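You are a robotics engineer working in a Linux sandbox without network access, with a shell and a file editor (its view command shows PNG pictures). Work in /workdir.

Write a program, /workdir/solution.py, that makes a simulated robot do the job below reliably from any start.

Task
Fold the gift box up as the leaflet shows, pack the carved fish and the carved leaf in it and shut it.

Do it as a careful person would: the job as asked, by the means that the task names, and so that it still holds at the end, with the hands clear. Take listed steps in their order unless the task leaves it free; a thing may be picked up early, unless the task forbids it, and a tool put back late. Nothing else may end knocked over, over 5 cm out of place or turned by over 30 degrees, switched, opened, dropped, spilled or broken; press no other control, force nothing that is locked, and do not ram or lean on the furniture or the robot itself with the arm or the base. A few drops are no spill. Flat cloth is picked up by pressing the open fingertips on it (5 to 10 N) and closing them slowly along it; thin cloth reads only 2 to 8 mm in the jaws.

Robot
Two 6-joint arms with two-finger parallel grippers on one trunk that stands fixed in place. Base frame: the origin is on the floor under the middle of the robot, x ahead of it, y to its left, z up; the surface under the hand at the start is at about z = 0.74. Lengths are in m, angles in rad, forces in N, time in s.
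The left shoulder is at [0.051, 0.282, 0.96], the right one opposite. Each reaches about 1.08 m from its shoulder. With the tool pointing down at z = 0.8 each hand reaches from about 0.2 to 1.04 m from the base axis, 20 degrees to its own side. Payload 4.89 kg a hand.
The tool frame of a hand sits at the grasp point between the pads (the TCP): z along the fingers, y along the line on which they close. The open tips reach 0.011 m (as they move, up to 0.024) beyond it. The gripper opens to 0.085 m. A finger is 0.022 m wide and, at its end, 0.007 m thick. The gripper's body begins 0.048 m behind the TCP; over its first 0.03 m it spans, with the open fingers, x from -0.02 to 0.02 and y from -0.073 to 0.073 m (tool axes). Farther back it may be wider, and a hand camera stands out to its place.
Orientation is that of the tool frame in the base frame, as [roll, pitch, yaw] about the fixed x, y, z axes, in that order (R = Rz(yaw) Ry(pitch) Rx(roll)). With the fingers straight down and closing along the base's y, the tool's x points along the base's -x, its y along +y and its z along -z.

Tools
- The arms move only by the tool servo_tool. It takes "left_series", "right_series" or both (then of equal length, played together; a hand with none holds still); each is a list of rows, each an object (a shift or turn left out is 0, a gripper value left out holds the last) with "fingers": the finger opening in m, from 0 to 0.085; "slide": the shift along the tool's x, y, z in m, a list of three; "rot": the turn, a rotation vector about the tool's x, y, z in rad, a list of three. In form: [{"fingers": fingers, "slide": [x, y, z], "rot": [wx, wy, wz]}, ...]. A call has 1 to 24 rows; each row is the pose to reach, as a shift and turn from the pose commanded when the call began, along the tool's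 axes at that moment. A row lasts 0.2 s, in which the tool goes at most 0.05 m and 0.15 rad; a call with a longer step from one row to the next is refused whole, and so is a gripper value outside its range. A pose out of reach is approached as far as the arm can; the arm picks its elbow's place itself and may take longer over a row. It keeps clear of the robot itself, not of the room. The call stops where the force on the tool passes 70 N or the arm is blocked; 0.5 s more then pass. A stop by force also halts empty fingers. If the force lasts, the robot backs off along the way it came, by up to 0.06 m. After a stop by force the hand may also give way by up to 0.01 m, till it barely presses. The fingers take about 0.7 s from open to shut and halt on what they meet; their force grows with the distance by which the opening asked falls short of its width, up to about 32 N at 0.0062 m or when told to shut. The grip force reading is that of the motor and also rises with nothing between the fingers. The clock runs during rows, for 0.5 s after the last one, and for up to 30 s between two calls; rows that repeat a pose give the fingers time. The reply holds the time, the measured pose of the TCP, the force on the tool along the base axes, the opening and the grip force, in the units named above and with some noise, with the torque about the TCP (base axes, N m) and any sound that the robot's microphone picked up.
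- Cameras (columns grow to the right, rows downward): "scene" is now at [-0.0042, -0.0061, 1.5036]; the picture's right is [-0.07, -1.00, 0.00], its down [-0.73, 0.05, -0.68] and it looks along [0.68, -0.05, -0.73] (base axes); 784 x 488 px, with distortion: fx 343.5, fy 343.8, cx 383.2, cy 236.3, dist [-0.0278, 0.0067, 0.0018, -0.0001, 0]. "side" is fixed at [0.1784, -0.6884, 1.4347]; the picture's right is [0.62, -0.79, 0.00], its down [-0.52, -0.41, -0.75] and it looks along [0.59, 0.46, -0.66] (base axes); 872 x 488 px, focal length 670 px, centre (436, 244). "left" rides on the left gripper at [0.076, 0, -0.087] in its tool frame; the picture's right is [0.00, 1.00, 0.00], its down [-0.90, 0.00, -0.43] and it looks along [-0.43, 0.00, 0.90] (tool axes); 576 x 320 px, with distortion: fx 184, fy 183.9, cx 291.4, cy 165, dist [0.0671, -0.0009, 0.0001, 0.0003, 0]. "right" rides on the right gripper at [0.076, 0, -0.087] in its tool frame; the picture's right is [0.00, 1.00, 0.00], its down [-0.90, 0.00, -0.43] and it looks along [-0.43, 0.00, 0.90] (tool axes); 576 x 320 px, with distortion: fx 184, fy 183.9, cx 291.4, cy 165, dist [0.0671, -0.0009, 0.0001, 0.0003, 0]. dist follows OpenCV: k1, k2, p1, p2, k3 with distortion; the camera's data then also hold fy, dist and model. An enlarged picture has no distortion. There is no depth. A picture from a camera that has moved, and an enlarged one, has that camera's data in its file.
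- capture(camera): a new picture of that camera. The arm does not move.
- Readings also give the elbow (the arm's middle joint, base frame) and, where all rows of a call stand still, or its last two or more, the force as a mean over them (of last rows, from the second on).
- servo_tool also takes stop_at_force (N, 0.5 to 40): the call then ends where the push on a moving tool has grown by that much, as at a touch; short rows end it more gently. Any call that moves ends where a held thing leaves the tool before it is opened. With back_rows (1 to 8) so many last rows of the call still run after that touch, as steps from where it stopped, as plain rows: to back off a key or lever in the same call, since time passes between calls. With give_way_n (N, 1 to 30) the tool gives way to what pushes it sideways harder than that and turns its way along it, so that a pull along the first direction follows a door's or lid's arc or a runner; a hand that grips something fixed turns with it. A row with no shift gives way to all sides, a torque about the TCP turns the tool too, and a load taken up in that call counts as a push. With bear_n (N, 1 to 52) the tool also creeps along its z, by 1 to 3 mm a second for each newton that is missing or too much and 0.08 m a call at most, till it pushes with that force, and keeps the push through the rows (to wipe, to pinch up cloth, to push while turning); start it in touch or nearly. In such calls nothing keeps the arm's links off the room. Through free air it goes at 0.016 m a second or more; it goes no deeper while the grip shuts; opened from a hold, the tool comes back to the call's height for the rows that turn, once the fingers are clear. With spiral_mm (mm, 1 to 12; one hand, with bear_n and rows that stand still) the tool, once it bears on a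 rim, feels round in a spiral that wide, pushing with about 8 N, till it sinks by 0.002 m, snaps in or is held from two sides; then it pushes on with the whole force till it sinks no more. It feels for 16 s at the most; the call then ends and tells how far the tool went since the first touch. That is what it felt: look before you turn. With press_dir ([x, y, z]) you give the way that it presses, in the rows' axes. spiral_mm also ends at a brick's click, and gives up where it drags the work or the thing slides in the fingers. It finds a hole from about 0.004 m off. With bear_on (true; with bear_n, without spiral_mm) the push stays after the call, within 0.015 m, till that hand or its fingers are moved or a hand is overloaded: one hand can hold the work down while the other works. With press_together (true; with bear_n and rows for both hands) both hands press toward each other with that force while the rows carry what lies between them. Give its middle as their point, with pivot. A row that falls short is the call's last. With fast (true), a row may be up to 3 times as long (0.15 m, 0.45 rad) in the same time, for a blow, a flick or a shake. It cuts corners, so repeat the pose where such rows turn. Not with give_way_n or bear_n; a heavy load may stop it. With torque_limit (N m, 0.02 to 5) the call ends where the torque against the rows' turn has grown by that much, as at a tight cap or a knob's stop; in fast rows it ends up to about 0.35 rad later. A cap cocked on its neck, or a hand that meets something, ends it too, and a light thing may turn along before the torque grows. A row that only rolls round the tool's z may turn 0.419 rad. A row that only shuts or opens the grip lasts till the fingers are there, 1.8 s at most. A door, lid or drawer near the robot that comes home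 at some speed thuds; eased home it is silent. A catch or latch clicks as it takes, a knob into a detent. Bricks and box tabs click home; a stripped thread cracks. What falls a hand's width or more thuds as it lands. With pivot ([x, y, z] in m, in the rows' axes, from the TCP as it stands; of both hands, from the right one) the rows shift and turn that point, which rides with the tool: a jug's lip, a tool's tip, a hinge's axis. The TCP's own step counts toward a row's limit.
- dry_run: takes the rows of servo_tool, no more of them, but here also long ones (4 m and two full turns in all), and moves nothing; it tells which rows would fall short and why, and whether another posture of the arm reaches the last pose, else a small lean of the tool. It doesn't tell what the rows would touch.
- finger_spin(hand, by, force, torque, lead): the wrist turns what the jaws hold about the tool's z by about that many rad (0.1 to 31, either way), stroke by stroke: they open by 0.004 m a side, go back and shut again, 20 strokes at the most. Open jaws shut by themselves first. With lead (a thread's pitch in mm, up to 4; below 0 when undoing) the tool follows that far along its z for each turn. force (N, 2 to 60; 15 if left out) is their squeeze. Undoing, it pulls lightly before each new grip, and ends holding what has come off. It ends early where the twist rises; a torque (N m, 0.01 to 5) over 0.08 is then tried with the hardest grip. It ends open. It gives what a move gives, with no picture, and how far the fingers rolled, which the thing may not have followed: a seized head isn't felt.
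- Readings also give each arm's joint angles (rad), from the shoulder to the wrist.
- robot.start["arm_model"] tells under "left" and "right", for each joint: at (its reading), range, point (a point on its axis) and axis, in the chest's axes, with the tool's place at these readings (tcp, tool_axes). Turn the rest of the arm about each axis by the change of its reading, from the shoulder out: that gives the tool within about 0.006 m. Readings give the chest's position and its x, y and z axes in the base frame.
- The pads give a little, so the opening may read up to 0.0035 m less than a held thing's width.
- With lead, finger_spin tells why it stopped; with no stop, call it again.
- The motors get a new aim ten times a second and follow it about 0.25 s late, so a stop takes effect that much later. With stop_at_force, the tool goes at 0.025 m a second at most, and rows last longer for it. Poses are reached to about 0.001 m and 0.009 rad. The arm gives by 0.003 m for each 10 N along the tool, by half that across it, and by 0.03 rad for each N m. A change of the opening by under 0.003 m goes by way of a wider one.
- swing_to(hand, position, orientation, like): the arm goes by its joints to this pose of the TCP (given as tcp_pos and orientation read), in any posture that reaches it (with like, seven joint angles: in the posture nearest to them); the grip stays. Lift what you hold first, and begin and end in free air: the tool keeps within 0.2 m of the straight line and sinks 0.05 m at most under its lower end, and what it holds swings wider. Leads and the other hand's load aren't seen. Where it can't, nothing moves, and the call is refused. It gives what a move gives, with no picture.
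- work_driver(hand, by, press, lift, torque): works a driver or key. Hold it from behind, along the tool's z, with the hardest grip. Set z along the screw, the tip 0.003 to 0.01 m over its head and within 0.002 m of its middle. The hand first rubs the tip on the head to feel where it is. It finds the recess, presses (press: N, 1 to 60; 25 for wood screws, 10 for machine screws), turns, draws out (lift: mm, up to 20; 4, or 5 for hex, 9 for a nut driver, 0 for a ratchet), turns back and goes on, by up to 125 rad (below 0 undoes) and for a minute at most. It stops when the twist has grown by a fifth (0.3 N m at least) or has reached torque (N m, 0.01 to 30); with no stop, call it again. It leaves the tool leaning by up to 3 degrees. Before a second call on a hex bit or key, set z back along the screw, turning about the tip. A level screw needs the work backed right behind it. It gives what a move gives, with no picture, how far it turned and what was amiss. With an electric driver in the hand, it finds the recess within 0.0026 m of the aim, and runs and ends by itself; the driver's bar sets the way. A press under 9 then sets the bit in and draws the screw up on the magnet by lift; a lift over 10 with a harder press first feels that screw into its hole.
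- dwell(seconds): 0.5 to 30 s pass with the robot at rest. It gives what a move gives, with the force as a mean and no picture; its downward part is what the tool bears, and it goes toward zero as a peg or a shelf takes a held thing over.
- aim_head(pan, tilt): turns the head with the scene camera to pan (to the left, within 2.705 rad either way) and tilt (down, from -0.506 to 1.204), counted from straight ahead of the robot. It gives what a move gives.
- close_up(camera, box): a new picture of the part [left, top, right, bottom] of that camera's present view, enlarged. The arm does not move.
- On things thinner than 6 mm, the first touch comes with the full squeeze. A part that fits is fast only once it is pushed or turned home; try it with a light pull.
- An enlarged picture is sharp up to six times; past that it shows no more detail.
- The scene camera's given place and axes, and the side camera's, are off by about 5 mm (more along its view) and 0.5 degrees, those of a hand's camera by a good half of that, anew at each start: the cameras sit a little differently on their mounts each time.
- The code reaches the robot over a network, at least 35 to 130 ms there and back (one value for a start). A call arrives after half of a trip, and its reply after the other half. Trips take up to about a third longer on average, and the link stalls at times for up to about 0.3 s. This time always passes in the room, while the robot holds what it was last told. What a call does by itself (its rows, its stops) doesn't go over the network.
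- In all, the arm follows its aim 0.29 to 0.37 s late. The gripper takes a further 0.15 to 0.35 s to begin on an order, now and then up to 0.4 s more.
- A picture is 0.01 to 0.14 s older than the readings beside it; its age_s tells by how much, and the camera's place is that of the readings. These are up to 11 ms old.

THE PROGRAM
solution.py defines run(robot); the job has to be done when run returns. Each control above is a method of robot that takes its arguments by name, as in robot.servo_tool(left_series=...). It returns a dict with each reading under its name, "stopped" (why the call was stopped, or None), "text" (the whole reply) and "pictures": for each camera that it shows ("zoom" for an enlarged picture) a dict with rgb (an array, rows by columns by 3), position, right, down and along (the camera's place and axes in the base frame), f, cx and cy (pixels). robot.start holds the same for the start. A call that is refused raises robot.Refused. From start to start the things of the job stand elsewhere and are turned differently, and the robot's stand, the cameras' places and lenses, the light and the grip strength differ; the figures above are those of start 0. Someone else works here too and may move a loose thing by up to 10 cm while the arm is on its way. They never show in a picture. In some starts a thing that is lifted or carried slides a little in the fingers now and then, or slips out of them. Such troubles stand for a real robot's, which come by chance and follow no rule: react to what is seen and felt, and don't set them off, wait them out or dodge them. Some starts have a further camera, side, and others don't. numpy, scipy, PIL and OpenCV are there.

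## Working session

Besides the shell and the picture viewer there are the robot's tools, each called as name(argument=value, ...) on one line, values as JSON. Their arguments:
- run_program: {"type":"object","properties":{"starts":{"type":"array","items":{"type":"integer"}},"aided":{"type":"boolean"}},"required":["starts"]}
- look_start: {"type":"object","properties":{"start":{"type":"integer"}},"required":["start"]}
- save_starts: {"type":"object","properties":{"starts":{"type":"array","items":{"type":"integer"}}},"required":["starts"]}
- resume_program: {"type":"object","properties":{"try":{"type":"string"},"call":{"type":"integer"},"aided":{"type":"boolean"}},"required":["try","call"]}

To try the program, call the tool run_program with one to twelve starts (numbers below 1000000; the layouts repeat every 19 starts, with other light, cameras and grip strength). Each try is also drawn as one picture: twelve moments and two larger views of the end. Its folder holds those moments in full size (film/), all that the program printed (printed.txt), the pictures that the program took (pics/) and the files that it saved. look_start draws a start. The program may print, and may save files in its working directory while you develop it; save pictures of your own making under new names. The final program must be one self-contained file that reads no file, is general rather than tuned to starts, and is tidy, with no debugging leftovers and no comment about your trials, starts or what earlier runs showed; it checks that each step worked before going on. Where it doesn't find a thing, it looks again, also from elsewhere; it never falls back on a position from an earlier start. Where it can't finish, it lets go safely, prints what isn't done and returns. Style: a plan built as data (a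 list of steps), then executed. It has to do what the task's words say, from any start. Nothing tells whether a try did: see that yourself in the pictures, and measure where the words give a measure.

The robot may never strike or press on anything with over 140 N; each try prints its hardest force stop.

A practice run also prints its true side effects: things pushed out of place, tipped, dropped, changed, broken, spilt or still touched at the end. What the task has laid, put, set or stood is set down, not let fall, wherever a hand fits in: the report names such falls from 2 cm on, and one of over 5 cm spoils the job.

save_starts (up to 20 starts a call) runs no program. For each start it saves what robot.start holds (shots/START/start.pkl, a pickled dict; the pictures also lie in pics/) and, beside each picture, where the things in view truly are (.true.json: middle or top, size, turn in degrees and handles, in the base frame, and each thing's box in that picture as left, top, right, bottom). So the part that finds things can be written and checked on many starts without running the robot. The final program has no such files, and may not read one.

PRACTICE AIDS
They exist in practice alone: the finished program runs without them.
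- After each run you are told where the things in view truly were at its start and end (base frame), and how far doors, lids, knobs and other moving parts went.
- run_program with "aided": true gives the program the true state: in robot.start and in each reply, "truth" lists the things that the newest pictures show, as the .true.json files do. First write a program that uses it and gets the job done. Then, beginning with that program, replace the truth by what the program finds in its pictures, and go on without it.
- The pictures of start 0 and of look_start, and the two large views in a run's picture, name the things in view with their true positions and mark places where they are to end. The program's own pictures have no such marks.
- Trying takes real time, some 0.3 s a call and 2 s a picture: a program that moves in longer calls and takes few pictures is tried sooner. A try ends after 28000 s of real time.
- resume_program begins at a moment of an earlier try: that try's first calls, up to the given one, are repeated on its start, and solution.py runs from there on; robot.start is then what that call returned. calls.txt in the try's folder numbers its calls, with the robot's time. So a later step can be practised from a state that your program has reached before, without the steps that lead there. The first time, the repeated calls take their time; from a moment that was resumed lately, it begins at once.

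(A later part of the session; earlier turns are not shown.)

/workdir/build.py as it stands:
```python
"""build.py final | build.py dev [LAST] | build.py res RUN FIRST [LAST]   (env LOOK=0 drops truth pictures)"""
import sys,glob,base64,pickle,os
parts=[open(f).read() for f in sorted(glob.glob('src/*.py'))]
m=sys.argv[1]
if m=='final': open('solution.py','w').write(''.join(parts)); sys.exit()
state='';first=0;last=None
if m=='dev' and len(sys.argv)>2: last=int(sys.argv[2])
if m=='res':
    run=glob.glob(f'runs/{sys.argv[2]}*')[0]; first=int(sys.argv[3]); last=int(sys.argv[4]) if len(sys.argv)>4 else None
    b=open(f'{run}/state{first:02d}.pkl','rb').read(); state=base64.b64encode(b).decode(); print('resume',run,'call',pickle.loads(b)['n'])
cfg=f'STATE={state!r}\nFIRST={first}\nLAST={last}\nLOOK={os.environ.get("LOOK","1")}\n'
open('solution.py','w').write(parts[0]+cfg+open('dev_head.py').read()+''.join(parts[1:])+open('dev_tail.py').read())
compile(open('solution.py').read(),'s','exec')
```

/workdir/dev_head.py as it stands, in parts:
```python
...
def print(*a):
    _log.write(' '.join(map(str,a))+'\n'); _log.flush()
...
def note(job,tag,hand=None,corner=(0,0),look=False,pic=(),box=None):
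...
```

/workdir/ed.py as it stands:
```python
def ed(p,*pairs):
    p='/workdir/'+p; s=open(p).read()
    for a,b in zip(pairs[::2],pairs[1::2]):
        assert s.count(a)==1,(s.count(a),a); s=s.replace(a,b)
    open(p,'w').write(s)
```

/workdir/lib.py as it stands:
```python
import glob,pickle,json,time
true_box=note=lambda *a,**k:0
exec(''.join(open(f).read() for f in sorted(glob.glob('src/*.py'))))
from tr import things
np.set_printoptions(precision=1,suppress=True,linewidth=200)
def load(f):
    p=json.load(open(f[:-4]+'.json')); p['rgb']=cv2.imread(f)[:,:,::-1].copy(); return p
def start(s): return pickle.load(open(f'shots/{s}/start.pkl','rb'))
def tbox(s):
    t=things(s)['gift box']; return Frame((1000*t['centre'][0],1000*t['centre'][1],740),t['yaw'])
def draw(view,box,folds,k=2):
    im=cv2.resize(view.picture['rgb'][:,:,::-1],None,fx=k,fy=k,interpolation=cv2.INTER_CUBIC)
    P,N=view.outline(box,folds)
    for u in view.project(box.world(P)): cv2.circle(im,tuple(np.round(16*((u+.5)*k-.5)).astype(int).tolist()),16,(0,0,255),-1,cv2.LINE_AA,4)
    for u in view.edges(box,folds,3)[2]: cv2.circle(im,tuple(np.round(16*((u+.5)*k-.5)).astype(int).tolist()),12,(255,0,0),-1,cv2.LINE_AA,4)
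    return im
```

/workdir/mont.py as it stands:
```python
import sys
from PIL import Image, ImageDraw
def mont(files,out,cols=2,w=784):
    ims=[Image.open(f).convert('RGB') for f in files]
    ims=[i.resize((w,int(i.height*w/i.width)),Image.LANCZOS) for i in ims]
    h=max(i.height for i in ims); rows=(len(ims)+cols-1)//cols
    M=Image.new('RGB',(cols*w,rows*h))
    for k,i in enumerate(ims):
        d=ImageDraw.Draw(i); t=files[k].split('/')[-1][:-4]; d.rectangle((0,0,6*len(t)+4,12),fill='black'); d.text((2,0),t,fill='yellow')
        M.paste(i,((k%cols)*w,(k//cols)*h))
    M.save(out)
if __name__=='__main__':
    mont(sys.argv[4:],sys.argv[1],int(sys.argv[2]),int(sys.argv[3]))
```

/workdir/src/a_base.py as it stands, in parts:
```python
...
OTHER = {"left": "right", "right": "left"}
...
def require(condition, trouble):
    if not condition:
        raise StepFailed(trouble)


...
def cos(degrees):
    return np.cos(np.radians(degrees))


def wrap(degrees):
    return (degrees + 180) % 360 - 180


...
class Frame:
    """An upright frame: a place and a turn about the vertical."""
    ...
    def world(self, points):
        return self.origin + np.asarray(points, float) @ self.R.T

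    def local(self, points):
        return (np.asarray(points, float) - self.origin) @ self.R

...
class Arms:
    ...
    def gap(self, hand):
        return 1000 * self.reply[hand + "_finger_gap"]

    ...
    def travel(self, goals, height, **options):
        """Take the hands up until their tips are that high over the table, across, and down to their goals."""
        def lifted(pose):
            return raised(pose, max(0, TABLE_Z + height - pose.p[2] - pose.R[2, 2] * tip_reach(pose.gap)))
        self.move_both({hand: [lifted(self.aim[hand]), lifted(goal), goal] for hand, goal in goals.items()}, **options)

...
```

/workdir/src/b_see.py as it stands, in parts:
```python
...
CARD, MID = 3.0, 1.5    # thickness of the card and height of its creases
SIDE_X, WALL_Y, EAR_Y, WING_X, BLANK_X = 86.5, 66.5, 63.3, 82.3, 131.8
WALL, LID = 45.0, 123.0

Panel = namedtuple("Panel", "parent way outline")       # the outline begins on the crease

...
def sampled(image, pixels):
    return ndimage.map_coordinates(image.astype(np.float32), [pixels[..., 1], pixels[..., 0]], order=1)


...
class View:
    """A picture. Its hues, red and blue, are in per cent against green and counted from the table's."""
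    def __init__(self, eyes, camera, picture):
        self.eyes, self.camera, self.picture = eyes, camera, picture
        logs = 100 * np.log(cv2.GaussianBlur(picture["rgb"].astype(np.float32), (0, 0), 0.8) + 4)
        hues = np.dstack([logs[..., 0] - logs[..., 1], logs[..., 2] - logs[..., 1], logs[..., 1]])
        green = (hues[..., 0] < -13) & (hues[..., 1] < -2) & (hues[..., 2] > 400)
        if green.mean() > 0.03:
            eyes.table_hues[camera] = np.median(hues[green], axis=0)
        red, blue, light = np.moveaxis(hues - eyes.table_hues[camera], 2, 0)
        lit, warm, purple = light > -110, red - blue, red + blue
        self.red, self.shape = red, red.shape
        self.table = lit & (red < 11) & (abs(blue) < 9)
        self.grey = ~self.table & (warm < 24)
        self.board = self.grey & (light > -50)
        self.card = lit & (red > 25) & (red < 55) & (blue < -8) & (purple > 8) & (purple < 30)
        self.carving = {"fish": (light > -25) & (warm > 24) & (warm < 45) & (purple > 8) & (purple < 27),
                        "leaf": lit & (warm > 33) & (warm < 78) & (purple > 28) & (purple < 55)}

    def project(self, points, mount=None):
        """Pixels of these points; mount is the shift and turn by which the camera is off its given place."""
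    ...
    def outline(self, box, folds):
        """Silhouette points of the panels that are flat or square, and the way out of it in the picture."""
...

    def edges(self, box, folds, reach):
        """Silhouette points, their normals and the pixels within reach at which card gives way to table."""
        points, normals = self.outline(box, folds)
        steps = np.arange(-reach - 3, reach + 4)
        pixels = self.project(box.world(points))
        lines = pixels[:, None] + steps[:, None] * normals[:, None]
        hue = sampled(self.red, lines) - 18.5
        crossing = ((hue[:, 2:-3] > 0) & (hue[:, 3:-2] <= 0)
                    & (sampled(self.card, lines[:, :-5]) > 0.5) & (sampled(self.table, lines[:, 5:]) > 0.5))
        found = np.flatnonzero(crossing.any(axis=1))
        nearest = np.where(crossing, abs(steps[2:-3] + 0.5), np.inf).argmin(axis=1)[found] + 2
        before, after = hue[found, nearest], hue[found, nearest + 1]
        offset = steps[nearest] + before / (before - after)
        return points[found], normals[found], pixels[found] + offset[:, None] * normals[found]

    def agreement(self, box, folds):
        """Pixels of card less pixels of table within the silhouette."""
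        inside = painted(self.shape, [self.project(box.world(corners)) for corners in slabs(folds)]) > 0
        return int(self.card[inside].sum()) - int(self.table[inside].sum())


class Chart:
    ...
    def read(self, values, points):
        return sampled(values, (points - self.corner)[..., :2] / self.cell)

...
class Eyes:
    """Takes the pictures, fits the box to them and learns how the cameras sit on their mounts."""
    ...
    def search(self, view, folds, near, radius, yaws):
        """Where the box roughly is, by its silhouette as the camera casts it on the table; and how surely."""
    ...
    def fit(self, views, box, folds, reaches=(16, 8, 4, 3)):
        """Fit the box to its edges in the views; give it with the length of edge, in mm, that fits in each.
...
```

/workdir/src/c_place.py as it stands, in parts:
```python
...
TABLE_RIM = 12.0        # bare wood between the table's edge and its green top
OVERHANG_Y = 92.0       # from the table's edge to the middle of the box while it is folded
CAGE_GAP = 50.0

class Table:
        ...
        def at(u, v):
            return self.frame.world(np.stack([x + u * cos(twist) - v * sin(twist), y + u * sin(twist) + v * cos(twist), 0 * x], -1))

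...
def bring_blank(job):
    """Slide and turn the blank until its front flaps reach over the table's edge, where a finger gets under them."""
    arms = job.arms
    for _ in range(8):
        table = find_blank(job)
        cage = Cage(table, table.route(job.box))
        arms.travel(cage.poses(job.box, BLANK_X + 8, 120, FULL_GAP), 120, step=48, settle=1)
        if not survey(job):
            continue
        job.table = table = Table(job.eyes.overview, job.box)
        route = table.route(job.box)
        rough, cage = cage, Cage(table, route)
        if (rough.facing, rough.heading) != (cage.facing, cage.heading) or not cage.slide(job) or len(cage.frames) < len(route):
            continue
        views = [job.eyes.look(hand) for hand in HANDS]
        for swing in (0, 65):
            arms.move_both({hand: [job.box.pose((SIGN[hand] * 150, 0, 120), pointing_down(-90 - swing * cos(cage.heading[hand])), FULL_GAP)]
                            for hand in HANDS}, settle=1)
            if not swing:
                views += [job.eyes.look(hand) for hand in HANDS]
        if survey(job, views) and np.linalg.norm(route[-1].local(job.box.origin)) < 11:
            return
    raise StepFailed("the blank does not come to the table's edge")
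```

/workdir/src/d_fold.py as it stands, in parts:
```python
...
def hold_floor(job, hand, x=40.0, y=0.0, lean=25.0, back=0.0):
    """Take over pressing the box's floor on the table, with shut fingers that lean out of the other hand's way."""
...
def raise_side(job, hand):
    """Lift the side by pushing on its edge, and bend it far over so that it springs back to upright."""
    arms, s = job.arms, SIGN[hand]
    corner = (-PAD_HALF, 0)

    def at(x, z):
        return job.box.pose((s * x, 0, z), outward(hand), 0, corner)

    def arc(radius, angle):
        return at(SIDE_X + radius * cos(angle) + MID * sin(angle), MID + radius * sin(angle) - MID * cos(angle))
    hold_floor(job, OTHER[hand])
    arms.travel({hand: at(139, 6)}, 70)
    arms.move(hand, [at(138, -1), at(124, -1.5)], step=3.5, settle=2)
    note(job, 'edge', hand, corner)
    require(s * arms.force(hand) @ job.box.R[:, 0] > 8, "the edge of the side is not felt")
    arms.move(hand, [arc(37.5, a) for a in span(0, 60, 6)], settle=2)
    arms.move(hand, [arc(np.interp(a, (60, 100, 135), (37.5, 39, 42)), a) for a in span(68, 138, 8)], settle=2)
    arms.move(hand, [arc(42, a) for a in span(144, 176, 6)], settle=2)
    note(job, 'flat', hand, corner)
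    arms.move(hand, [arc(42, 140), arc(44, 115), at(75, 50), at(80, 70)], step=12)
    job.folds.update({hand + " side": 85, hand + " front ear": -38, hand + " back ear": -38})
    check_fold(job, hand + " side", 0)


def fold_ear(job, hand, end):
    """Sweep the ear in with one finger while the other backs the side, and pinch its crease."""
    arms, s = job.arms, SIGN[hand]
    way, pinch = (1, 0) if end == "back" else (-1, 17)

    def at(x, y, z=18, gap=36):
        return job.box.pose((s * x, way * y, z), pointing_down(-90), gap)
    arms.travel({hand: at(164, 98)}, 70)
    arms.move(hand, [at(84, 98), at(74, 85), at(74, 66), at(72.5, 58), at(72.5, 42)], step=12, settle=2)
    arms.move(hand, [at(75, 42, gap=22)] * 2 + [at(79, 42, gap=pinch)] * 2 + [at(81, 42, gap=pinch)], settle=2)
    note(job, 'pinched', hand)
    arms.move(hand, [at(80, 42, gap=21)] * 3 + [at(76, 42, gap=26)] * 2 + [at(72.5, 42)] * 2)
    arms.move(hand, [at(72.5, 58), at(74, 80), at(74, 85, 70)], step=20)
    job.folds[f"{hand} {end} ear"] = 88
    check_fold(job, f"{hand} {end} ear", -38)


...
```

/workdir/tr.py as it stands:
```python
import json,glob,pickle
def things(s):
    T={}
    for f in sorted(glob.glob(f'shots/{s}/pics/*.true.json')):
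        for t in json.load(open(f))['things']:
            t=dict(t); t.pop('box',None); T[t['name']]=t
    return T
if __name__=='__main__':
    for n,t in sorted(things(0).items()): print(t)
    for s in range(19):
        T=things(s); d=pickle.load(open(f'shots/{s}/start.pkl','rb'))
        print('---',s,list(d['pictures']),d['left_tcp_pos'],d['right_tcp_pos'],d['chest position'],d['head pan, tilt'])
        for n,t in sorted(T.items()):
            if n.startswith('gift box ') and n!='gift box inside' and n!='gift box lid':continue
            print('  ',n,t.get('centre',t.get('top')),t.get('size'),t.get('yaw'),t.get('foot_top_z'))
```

```bash
cd /workdir && ./L 3
```

```text
16:33:09
#### runs/033_start0
[6 9s] survey [825, 470, 1000] {'scene': ([-2.1, -1.6, 7.2, -0. , -0.1, -0. ]), 'left': ([-1.3, 0.7, 3.9, 0.1, -0.1, 0. ]), 'right': ([0.4, -0.8, -1.7, 0. , 0. , -0. ])} d[4.1 -0.5] 0.1: box[4.7 -3.2 1. ] 0.2/0 
[7 14s] down: l tip[149.9 -0. 0.9] F[-0.1 -0.2 -0.1] g50.5 r tip[-150.5 0.4 0.1] F[-0.1 -0.1 -0. ] g50.2 box[0.6 -2.7 1. ] 0.1/0 
[8 16s] caged: l tip[141.9 -0. 0.2] F[5.3 -0.1 -0.1] g50.5 r tip[-142.7 0. 0.2] F[-5.6 0.7 0.1] g50.5 box[-0.4 -2.5 2. ] 0.1/0 
[10 21s] moved: l tip[143.1 -0.2 0. ] F[6.7 0.4 0.1] g50.5 r tip[-141.6 0.6 1.1] F[-6.8 0. -0.1] g50.5 box[1. -3. 2.] 0.0/0 
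[17 33s] survey [465, 875, 800] {'scene': ([-0.5, -0.2, 10.2, 0.2, -0.1, -0.1]), 'left': ([-0.8, 0. , 2.3, -0. , -0. , 0. ]), 'right': ([0.7, -1.2, -1.1, 0.1, 0. , -0. ])} d[-3.5 1.9] -0.0: box[-2.7 -1.2 2. ] -0.1/0 
[18 38s] down: l tip[-150.8 0.3 1.1] F[0.1 -0.2 -0. ] g50.3 r tip[151.6 0.5 0.1] F[0.2 -0.1 0.1] g50.9 box[0.8 -3. 2. ] -0.1/0 
[19 40s] caged: l tip[-142.2 -0.3 1.2] F[-5.1 0.2 0.3] g50.3 r tip[142.4 0.4 0.4] F[5.1 -0.3 0.6] g50.1 box[-0.2 -3. 2. ] -0.1/0 
[22 47s] moved: l tip[-142.1 -0.2 0.5] F[-5.8 -0.1 -0.2] g50.3 r tip[142.5 -0.1 -0.2] F[5.8 0.1 0.1] g50.5 box[0. -2. 2.] 0.0/0 
[32 55s] survey [335, 665, 660, 620, 515, 400, 750] {'scene': ([-1.3, -0.6, 9.2, 0.1, -0.2, -0. ]), 'left': ([0.4, 0.6, 2.6, 0.2, 0. , 0. ]), 'right': ([3.1, -0.9, -1.8, 0.1, 0.1, -0.1])} d[1. -1.8] 0.0: box[0. -2. 2.] 0.0/0 
[32 55s] == 0 bring the blank to the table's edge (118): box[-1. -0.2 2. ] -0.0/0 
[35 65s] hold: r tip[40.1 0.4 1.9] F[-2.6 -1.6 39.7] g0.1 box[-1. -0.2 1. ] -0.0/0 
[37 70s] edge: l tip[-130.7 -0.4 -0. ] F[-19.6 -0.8 3.6] g0.0 box[1. -0.2 1. ] -0.0/0 
[40 79s] flat: l tip[-46. -0.4 15. ] F[-10.9 -6.5 21.6] g0.0 box[1. -0.2 1. ] -0.0/0 LS162 LFE-79 LBE-79
[42 82s] locate 335 d[1.9 0.9] -0.3: box[1. -0.2 1. ] -0.0/0 LS85 LFE-39 LBE-39
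[42 82s] check left side 65107 4462: box[-0.9 -1.1 1. ] 0.2/0 LS85 LFE-39 LBE-39
[42 82s] == 1 raise the left side (169): box[-0.9 -1.1 1. ] 0.2/0 LS85 LFE-39 LBE-39
[45 88s] hold: l tip[-39.6 0.2 1.9] F[1.1 0.1 33.5] g0.0 box[-0.9 -1.1 1. ] 0.2/0 LS85 LFE-39 LBE-39
[48 96s] edge: r tip[130.5 0.3 -0.4] F[17.4 -1.1 5.3] g0.1 box[-0.9 -1.1 1. ] 0.2/0 LS85 LFE-39 LBE-39
[51 105s] flat: r tip[46.7 -0.1 14.8] F[10.6 -6.1 23.9] g0.1 box[-1.9 -0.1 1. ] 0.2/0 LS85 RS162 LFE-39 RFE-79 LBE-39 RBE-79
[53 107s] locate 255 d[-1. 0.5] 0.2: box[-1.9 -0.1 1. ] 0.2/0 LS85 RS85 LFE-39 RFE-39 LBE-39 RBE-39
[53 107s] check right side 63133 1871: box[-1. -0.6 1. ] 0.1/0 LS85 RS85 LFE-39 RFE-39 LBE-39 RBE-39
[53 107s] == 2 raise the right side (222): box[-1. -0.6 1. ] 0.1/0 LS85 RS85 LFE-39 RFE-39 LBE-39 RBE-39
[56 117s] pinched: r tip[83.1 42.2 17.8] F[6. 1.2 1.9] g7.2 box[-1. -0.6 1. ] 0.1/0 LS85 RS91 LFE-38 RFE-39 LBE-39 RBE172
[59 121s] locate 165 d[-0.7 0.1] 0.1: box[-1. -0.6 1. ] 0.1/0 LS85 RS85 LFE-38 RFE-39 LBE-39 RBE92
FAILED fold the right back ear in StepFailed('the box is not seen') check_fold(job, f"{hand} {end} ear", -38)
[60 121s] failed: l tip[-30. -0.1 6.8] F[-2.4 -0.9 34.5] g0.0 r tip[73.6 84.9 69.8] F[-0.1 -0.4 0.4] g35.9 box[-1. -0.6 1. ] 0.1/0 LS85 RS85 LFE-38 RFE-39 LBE-39 RBE92
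Not done: fold the right back ear in the box is not seen
[62 121s] end: box[-1. -0.6 1. ] 0.1/0 LS85 RS85 LFE-38 RFE-39 LBE-39 RBE92
#### runs/033_start13
[6 9s] survey [640, 715, 925] {'scene': ([-0.3, 1.2, 7.7, -0.1, 0. , -0.3]), 'left': ([0.1, 0.7, -1.2, 0. , 0. , 0. ]), 'right': ([0.3, -0.5, 3.2, 0.1, -0.1, -0. ])} d[1.7 -6. ] 0.4: box[1.8 -3.7 1. ] 0.9/0 
[7 14s] down: l tip[-150.7 15.5 1.6] F[0.1 0.1 -0.1] g50.4 r tip[151.3 16.5 0.3] F[-0.1 -0.2 -0.1] g50.2 box[0.1 2.3 1. ] 0.5/0 
[8 16s] caged: l tip[-142.3 15.7 0.6] F[-5.6 -0.1 0.2] g50.4 r tip[142.3 15.7 0.4] F[5.1 -0.3 -0.1] g50.4 box[0.1 2.3 2. ] 0.5/0 
[10 20s] moved: l tip[-142.3 17.3 0.2] F[-5.8 -0. 0.2] g50.4 r tip[142.7 16.4 0.4] F[5.7 0.1 -0.1] g50.4 box[0.1 4.1 2. ] 0.3/0 
[20 28s] survey [500, 620, 635, 645, 410, 375, 725] {'scene': ([0.9, -0. , 5.9, -0.2, -0. , -0.4]), 'left': ([0.2, 0.8, -3.4, 0.1, -0.1, 0. ]), 'right': ([0. , -1.1, 1.9, 0.2, -0.1, -0.1])} d[0.4 3.1] -0.2: box[0.2 3.1 2. ] 0.3/0 
[20 28s] == 0 bring the blank to the table's edge (60): box[-0.3 -0. 2. ] 0.5/0 
[23 37s] hold: r tip[40.7 1.1 2. ] F[-1.9 0.8 41.2] g0.0 box[-0.4 1. 1. ] 0.5/0 
[25 45s] edge: l tip[-130.4 0.5 -0.1] F[-19.6 -1.4 4. ] g0.0 box[0.7 0.1 1. ] 0.5/0 
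[28 54s] flat: l tip[-42.9 0.7 16.5] F[-2.4 -2.7 20.9] g0.0 box[0.7 0.1 1. ] 0.5/0 LS161 LFE-79 LBE-79
[30 57s] locate 345 d[1.1 0.1] -0.2: box[0.7 0.1 1. ] 0.5/0 LS84 LFE-38 LBE-38
[30 57s] check left side 56422 4219: box[-0.3 -0. 1. ] 0.7/0 LS84 LFE-38 LBE-38
[30 57s] == 1 raise the left side (109): box[-0.3 -0. 1. ] 0.7/0 LS84 LFE-38 LBE-38
[33 63s] hold: l tip[-39.6 0.8 1.8] F[-0.5 -2. 35.3] g0.0 box[-0.3 -0. 1. ] 0.7/0 LS84 LFE-38 LBE-38
[36 70s] edge: r tip[130. 0.4 -0.2] F[20.6 -0.6 3.2] g0.0 box[-1.4 0.9 1. ] 0.7/0 LS84 LFE-38 LBE-38
[39 79s] flat: r tip[47.3 0.6 14.5] F[10. -4.1 24.9] g0.0 box[-1.4 0.9 1. ] 0.7/0 LS84 RS162 LFE-38 RFE-79 LBE-38 RBE-79
[41 81s] locate 285 d[-1.6 1. ] -0.1: box[-1.4 0.9 1. ] 0.7/0 LS84 RS85 LFE-38 RFE-39 LBE-38 RBE-39
[41 81s] check right side 55253 1475: box[0.1 -0.2 1. ] 0.8/0 LS84 RS85 LFE-38 RFE-39 LBE-38 RBE-39
[41 81s] == 2 raise the right side (161): box[0.1 -0.2 1. ] 0.8/0 LS84 RS85 LFE-38 RFE-39 LBE-38 RBE-39
[44 92s] pinched: r tip[83.5 42.3 18.6] F[7.6 0.4 1.5] g7.6 box[0.1 -0.2 1. ] 0.8/0 LS84 RS92 LFE-38 RFE-39 LBE-38 RBE172
[47 96s] locate 205 d[-0.2 -0.2] 0.1: box[0.1 -0.2 1. ] 0.8/0 LS84 RS85 LFE-38 RFE-39 LBE-38 RBE91
[47 96s] check right back ear 54645 471: box[0.3 0.1 1. ] 0.7/0 LS84 RS85 LFE-38 RFE-39 LBE-38 RBE91
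[47 96s] == 3 fold the right back ear in (191): box[0.3 0.1 1. ] 0.7/0 LS84 RS85 LFE-38 RFE-39 LBE-38 RBE91
[50 104s] pinched: r tip[81.1 -42. 18.6] F[0.2 0.1 -0.1] g17.3 box[0.3 0.1 1. ] 0.7/0 LS84 RS88 LFE-38 RFE156 LBE-38 RBE91
[53 108s] locate 305 d[0.3 -0.2] -0.1: box[0.3 0.1 1. ] 0.7/0 LS84 RS86 LFE-38 RFE85 LBE-38 RBE91
[53 108s] check right front ear 50569 273: box[0. 0.2 1. ] 0.8/0 LS84 RS86 LFE-38 RFE85 LBE-38 RBE91
[53 108s] == 4 fold the right front ear in (219): box[0. 0.2 1. ] 0.8/0 LS84 RS86 LFE-38 RFE85 LBE-38 RBE91
[56 119s] pinched: l tip[-79.6 42.2 18.6] F[0. 0.3 -0.2] g0.1 box[51.2 -18.7 1. ] -4.2/0 LS84 RS86 LFE-38 RFE84 LBE-25 RBE90
[59 123s] locate 45 d[-1.2 -16. ] -4.8: box[52.2 -18.6 2. ] -4.2/0 LS85 RS86 LFE-38 RFE84 LBE-25 RBE90
[60 123s] check left back ear 23231 49: box[4.3 1.5 2. ] 0.8/0 LS85 RS86 LFE-38 RFE84 LBE-25 RBE90
[60 123s] == 5 fold the left back ear in (242): box[4.3 1.5 2. ] 0.8/0 LS85 RS86 LFE-38 RFE84 LBE-25 RBE90
[63 132s] pinched: l tip[-80.5 -41.9 18.5] F[0.1 0.3 0.3] g16.8 box[44.9 7.2 2. ] 11.8/0 LS84 RS86 LFE-29 RFE84 LBE-25 RBE90
 >> 65 ['stops so far: 1, the hardest at 76 N', 'stopped in row 6 (right hand): the force on the tool passed its limit at 76 N (the readings are from after the stop) (hand on the other arm); the commanded pose is now the measured one']
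FAILED fold the left front ear in StepFailed('a move was stopped in row 6 (right hand): the force on the tool passed its limit at 76 N (the readings are from after the stop) (hand on the other arm); the commanded pose is now the measured one') arms.move(hand, 
[65 136s] failed: l tip[-84.9 -73.8 39.2] F[-0.3 0.9 0. ] g36.3 r tip[25.1 -72.8 83.9] F[-0.1 0.2 0.4] g54.9 box[44.9 7.2 2. ] 11.8/0 LS84 RS86 LFE-29 RFE84 LBE-25 RBE90
Not done: fold the left front ear in a move was stopped in row 6 (right hand): the force on the tool passed its limit at 76 N (the readings are from after the stop) (hand on the other arm); the commanded pose is now the measured one
[67 136s] end: box[44.9 7.2 2. ] 11.8/0 LS84 RS86 LFE-29 RFE84 LBE-25 RBE90
#### runs/033_start6
[6 9s] survey [715, 800, 925] {'scene': ([-1.2, -3.6, -0.4, 0.3, 0. , -0. ]), 'left': ([-0.4, 1.3, 1. , -0.1, -0.1, -0.1]), 'right': ([0.3, 1.1, 0.7, -0. , -0.1, -0. ])} d[1.6 14.2] -0.1: box[2.2 14.5 1. ] 0.0/0 
[7 13s] down: l tip[-150.3 -16.1 -0.1] F[0.5 -0.1 0.6] g50.4 r tip[150.6 -17.5 0.8] F[-0. 0.4 -0.1] g50.4 box[0.6 0.3 1. ] 0.1/0 
[8 15s] caged: l tip[-141.8 -16.1 -0.2] F[-4.2 0.4 0.4] g50.4 r tip[143.1 -17.2 0. ] F[4.1 -0.4 0.5] g50.4 box[0.6 0.3 2. ] 0.1/0 
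[10 21s] moved: l tip[-142.4 -14.8 0.8] F[-5.4 -0.1 -0.1] g50.4 r tip[142.5 -16.7 0.9] F[5.4 -0.3 -0. ] g50.4 box[0. 2. 3.] -0.0/0 
[20 29s] survey [655, 605, 645, 585, 400, 385, 695] {'scene': ([-0.7, -2.2, -1.4, 0.4, -0. , 0.1]), 'left': ([-0.4, 1.2, -0.5, -0.1, -0.2, -0. ]), 'right': ([2.1, 1. , -0.2, 0. , -0.1, 0. ])} d[-0. 0.9] -0.3: box[0. 1. 2.] -0.0/0 
[20 29s] == 0 bring the blank to the table's edge (57): box[0. 0.1 2. ] 0.3/0 
[23 38s] hold: r tip[39.7 0.8 2. ] F[-1.4 -0.7 37.8] g0.0 box[0. 0.1 1. ] 0.3/0 
[25 47s] edge: l tip[-130.6 0.7 -0.4] F[-17. -1.9 3.9] g0.1 box[1. 1.1 1. ] 0.3/0 
[28 56s] flat: l tip[-46.2 0.3 15.4] F[-11.2 -5.3 20.1] g0.1 box[1. 1.1 1. ] 0.3/0 LS161 LFE-79 LBE-79
[30 58s] locate 360 d[1. 1.] -0.1: box[1. 1.1 1. ] 0.3/0 LS85 LFE-38 LBE-38
[30 58s] check left side 64295 5833: box[-0. 0.1 1. ] 0.4/0 LS85 LFE-38 LBE-38
[30 58s] == 1 raise the left side (108): box[-0. 0.1 1. ] 0.4/0 LS85 LFE-38 LBE-38
[33 64s] hold: l tip[-38.1 0.7 2.1] F[-0. -1.3 28.6] g0.1 box[-0. 0.1 1. ] 0.4/0 LS85 LFE-38 LBE-38
[36 71s] edge: r tip[131. 0.1 -0.2] F[18.2 0. 6.1] g0.0 box[-0. 0.1 1. ] 0.4/0 LS85 LFE-38 LBE-38
[39 80s] flat: r tip[47.7 -0.5 14.8] F[9.8 -7.8 21.7] g0.0 box[-2. 0.1 1. ] 0.4/0 LS85 RS161 LFE-38 RFE-79 LBE-38 RBE-79
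[41 83s] locate 335 d[-3.3 0.7] -0.5: box[-2. 0.1 1. ] 0.4/0 LS85 RS84 LFE-38 RFE-38 LBE-38 RBE-38
[41 83s] check right side 62519 1332: box[1.3 -0.6 1. ] 0.8/0 LS85 RS84 LFE-38 RFE-38 LBE-38 RBE-38
[41 83s] == 2 raise the right side (157): box[1.3 -0.6 1. ] 0.8/0 LS85 RS84 LFE-38 RFE-38 LBE-38 RBE-38
[44 92s] pinched: r tip[84.5 42. 17.2] F[8.1 3.6 -0. ] g7.6 box[1.3 0.4 1. ] 0.8/0 LS85 RS92 LFE-38 RFE-38 LBE-38 RBE172
[47 96s] locate 290 d[-0.1 0.1] 0.4: box[1.3 0.4 1. ] 0.8/0 LS85 RS85 LFE-38 RFE-38 LBE-38 RBE93
[47 96s] check right back ear 62055 563: box[1.4 0.3 1. ] 0.4/0 LS85 RS85 LFE-38 RFE-38 LBE-38 RBE93
[47 96s] == 3 fold the right back ear in (185): box[1.4 0.3 1. ] 0.4/0 LS85 RS85 LFE-38 RFE-38 LBE-38 RBE93
[50 105s] pinched: r tip[81.7 -41. 17.7] F[0.6 -1. 0.6] g17.3 box[1.4 0.3 1. ] 0.4/0 LS85 RS91 LFE-38 RFE157 LBE-38 RBE93
[53 109s] locate 360 d[0.2 0.2] -0.0: box[2.4 0.3 1. ] 0.4/0 LS85 RS85 LFE-38 RFE83 LBE-38 RBE93
[53 109s] check right front ear 56749 1257: box[2.2 0.1 1. ] 0.4/0 LS85 RS85 LFE-38 RFE83 LBE-38 RBE93
[53 109s] == 4 fold the right front ear in (212): box[2.2 0.1 1. ] 0.4/0 LS85 RS85 LFE-38 RFE83 LBE-38 RBE93
[56 120s] pinched: l tip[-81.3 42.5 17.9] F[-0.3 -0.1 0.3] g0.0 box[44.3 -12.6 2. ] -9.6/0 LS85 RS85 LFE-38 RFE83 LBE-29 RBE93
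[59 124s] locate 45 d[5.5 -2.2] -8.9: box[45.3 -12.6 2. ] -9.6/0 LS85 RS85 LFE-38 RFE83 LBE-29 RBE93
FAILED fold the left back ear in StepFailed('the box is not seen') check_fold(job, f"{hand} {end} ear", -38)
[60 124s] failed: l tip[-73.3 84.2 71.6] F[-0.6 -0.7 -0.5] g36.2 r tip[74. -84.4 68.7] F[-0.5 0.7 0.6] g36.3 box[45.3 -12.6 2. ] -9.6/0 LS85 RS85 LFE-38 RFE83 LBE-29 RBE93
Not done: fold the left back ear in the box is not seen
[62 124s] end: box[45.3 -12.6 2. ] -9.6/0 LS85 RS85 LFE-38 RFE83 LBE-29 RBE93
```

```bash
cd /workdir && cat >> lib.py <<'E'
def state(run,i):
    st=pickle.load(open(f'runs/{run}/state{i:02d}.pkl','rb')); e=Eyes(None); e.mounts=st['mounts']; e.table_hues=st['hues']; return e,Frame(*st['box']),st['job']['folds']
def pics(run,kind='zoom'): return sorted(glob.glob(f'runs/{run}/pics/*_{kind}.png'))
E
cat > t4.py <<'E'
from lib import *
z=pics('033_start0'); print(z)
for k,(i,f) in enumerate(((1,z[2]),(2,z[3]),(3,z[4]),(53,z[5]))):
    e,b,fo=state('033_start0',i); v=View(e,'scene',load(f)); cv2.imwrite(f'pics/v{k}.png',draw(v,b,fo))
E
python3 t4.py && python3 mont.py pics/a.png 2 900 pics/v[0123].png
```

```text
['runs/033_start0/pics/007_zoom.png', 'runs/033_start0/pics/022_zoom.png', 'runs/033_start0/pics/040_zoom.png', 'runs/033_start0/pics/054_zoom.png', 'runs/033_start0/pics/069_zoom.png', 'runs/033_start0/pics/077_zoom.png', 'runs/033_start0/pics/078_zoom.png', 'runs/033_start0/pics/079_zoom.png', 'runs/033_start0/pics/081_zoom.png']
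```

View /workdir/pics/a.png

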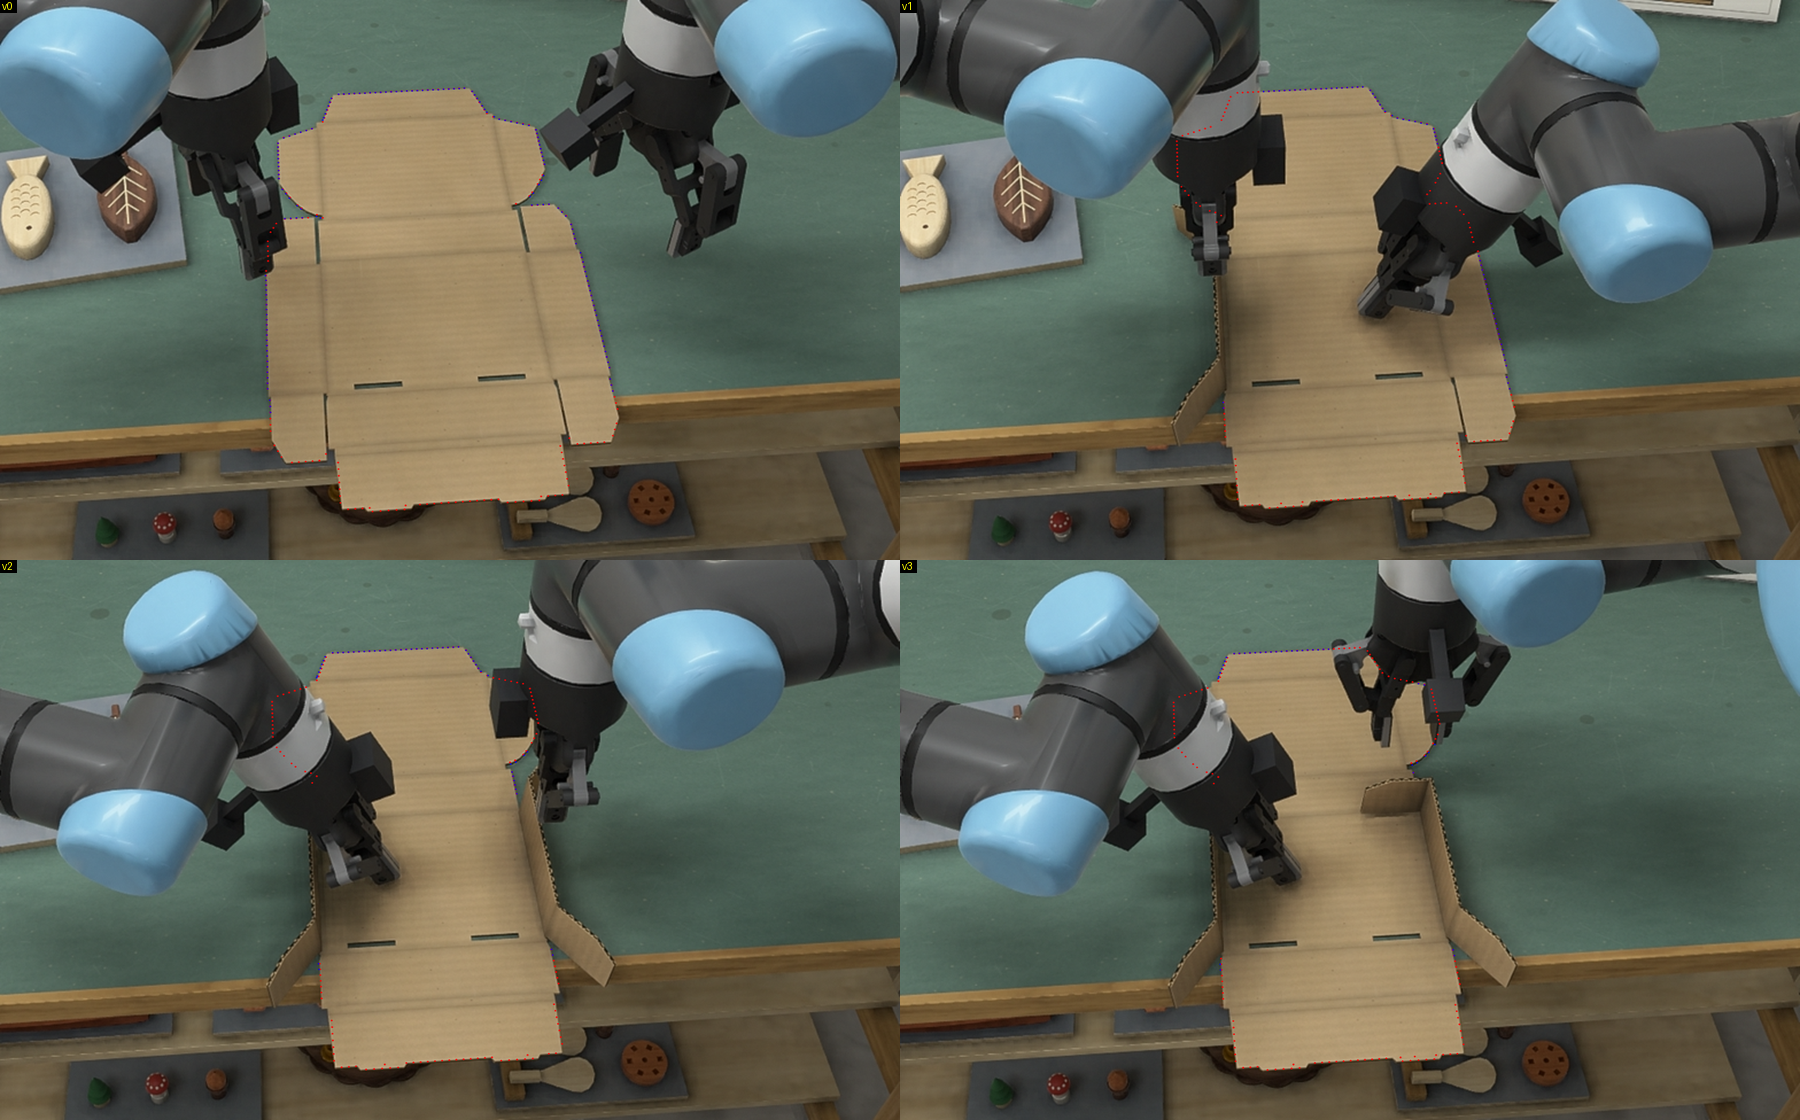

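```bash
cd /workdir && python3 - <<'E'
from ed import ed
s=open('src/b_see.py').read()
a=s.index("    def edges(self"); b=s.index("    def agreement(")
ed('src/b_see.py',s[a:b],'''    def edges(self, box, folds, reach):
        """Silhouette points, their normals, and the pixels within reach at which the card ends.

        It gives way to the table's hue or, beyond the table, to something darker.
        """
        points, normals = self.outline(box, folds)
        steps = np.arange(-reach - 3, reach + 4)
        pixels = self.project(box.world(points))
        card, table, red, light = (sampled(image, pixels[:, None] + steps[:, None] * normals[:, None])
                                   for image in (self.card, self.table, self.red, self.light))
        on_table, darker = table[:, 5:] > 0.5, (light[:, :-5] - light[:, 5:] > 25) & (points[:, 1:2] < -OVERHANG_Y)
        halfway = (light[:, :-5] + light[:, 5:]) / 2
        before = np.where(on_table, red[:, 2:-3] - 18.5, light[:, 2:-3] - halfway)
        after = np.where(on_table, red[:, 3:-2] - 18.5, light[:, 3:-2] - halfway)
        crossing = (card[:, :-5] > 0.5) & (on_table | darker) & (before > 0) & (after <= 0)
        offsets = np.where(crossing, steps[2:-3] + before / np.maximum(before - after, 1e-3), np.inf)
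        offset = offsets[np.arange(len(points)), abs(offsets).argmin(axis=1)]
        found = np.isfinite(offset)
        return points[found], normals[found], pixels[found] + offset[found, None] * normals[found]

''',"self.red, self.shape = red, red.shape","self.red, self.light, self.shape = red, light, red.shape",
"WALL, LID = 45.0, 123.0\n","WALL, LID = 45.0, 123.0\nOVERHANG_Y = 92.0       # from the table's edge to the middle of the box while it is folded\n")
ed('src/c_place.py',"OVERHANG_Y = 92.0       # from the table's edge to the middle of the box while it is folded\n","",
"-90 - swing * cos(cage.heading[hand])","-90 + swing * cos(cage.heading[hand] + 180)")
ed('src/c_place.py',"-90 + swing * cos(cage.heading[hand] + 180)","-90 - swing * cos(cage.heading[hand])")
ed('src/d_fold.py',"    arms.travel({hand: at(164, 98)}, 70)\n","    hold_floor(job, OTHER[hand])\n    arms.travel({hand: at(164, 98)}, 70)\n")
E
cat > t4.py <<'E'
from lib import *
for run,o in (('033_start0',2),('033_start13',1),('033_start6',1)):
    z=pics(run); log=open(f'runs/{run}/log.txt').read()
    for i in range(1,6):
        m=re.search(rf'== {i-1} .*box\[(.*?)\] (\S+)/',log)
        if not m: break
        e,b,fo=state(run,i); T=Frame(b.world([*map(float,m[1].split())]),b.yaw+float(m[2])); v=View(e,'scene',load(z[o+i-1]))
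        b2,n=e.fit([v],b,fo,(10,5,3)); print(run,i,n,'old',T.local(b.origin)[:2],'%.1f'%wrap(b.yaw-T.yaw),'new',T.local(b2.origin)[:2],'%.1f'%wrap(b2.yaw-T.yaw))
E
python3 t4.py
```

```text
033_start0 1 [1040] old [1.  0.2] 0.0 new [1.  0.1] 0.0
033_start0 2 [575] old [0.9 1.1] -0.2 new [1.  0.8] -0.2
033_start0 3 [480] old [1.  0.6] -0.1 new [0.8 0.1] -0.2
033_start13 1 [1000] old [ 0.3 -0. ] -0.5 new [0.3 0.3] -0.5
033_start13 2 [595] old [ 0.3 -0. ] -0.7 new [0.4 0.3] -0.7
033_start13 3 [490] old [-0.1  0.2] -0.8 new [0.2 0.2] -0.7
033_start13 4 [405] old [-0.3 -0.1] -0.7 new [0.  0.2] -0.6
033_start13 5 [515] old [-0.  -0.2] -0.8 new [0.4 0.3] -0.7
033_start6 1 [975] old [-0.  -0.1] -0.3 new [ 0.1 -0.2] -0.2
033_start6 2 [600] old [-0.  -0.1] -0.4 new [ 0.1 -0.7] -0.3
033_start6 3 [490] old [-1.3  0.6] -0.8 new [0.7 0.2] -0.3
033_start6 4 [440] old [-1.4 -0.3] -0.4 new [ 0.3 -0.3] 0.1
033_start6 5 [520] old [-2.2 -0.1] -0.4 new [-0.5 -0.2] 0.1
```

```bash
cd /workdir && python3 - <<'E'
from ed import ed
ed('src/d_fold.py',"    note(job, 'pinched', hand)\n","    note(job, 'pinched', hand)\n    pinched = arms.gap(hand)\n",
'''    job.folds[f"{hand} {end} ear"] = 88
''','''    require(pinched > 1.5 * CARD, "the ear is not in the jaws")
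    job.folds[f"{hand} {end} ear"] = 88
''')
E
python3 build.py dev
```

```text
(no output)
```

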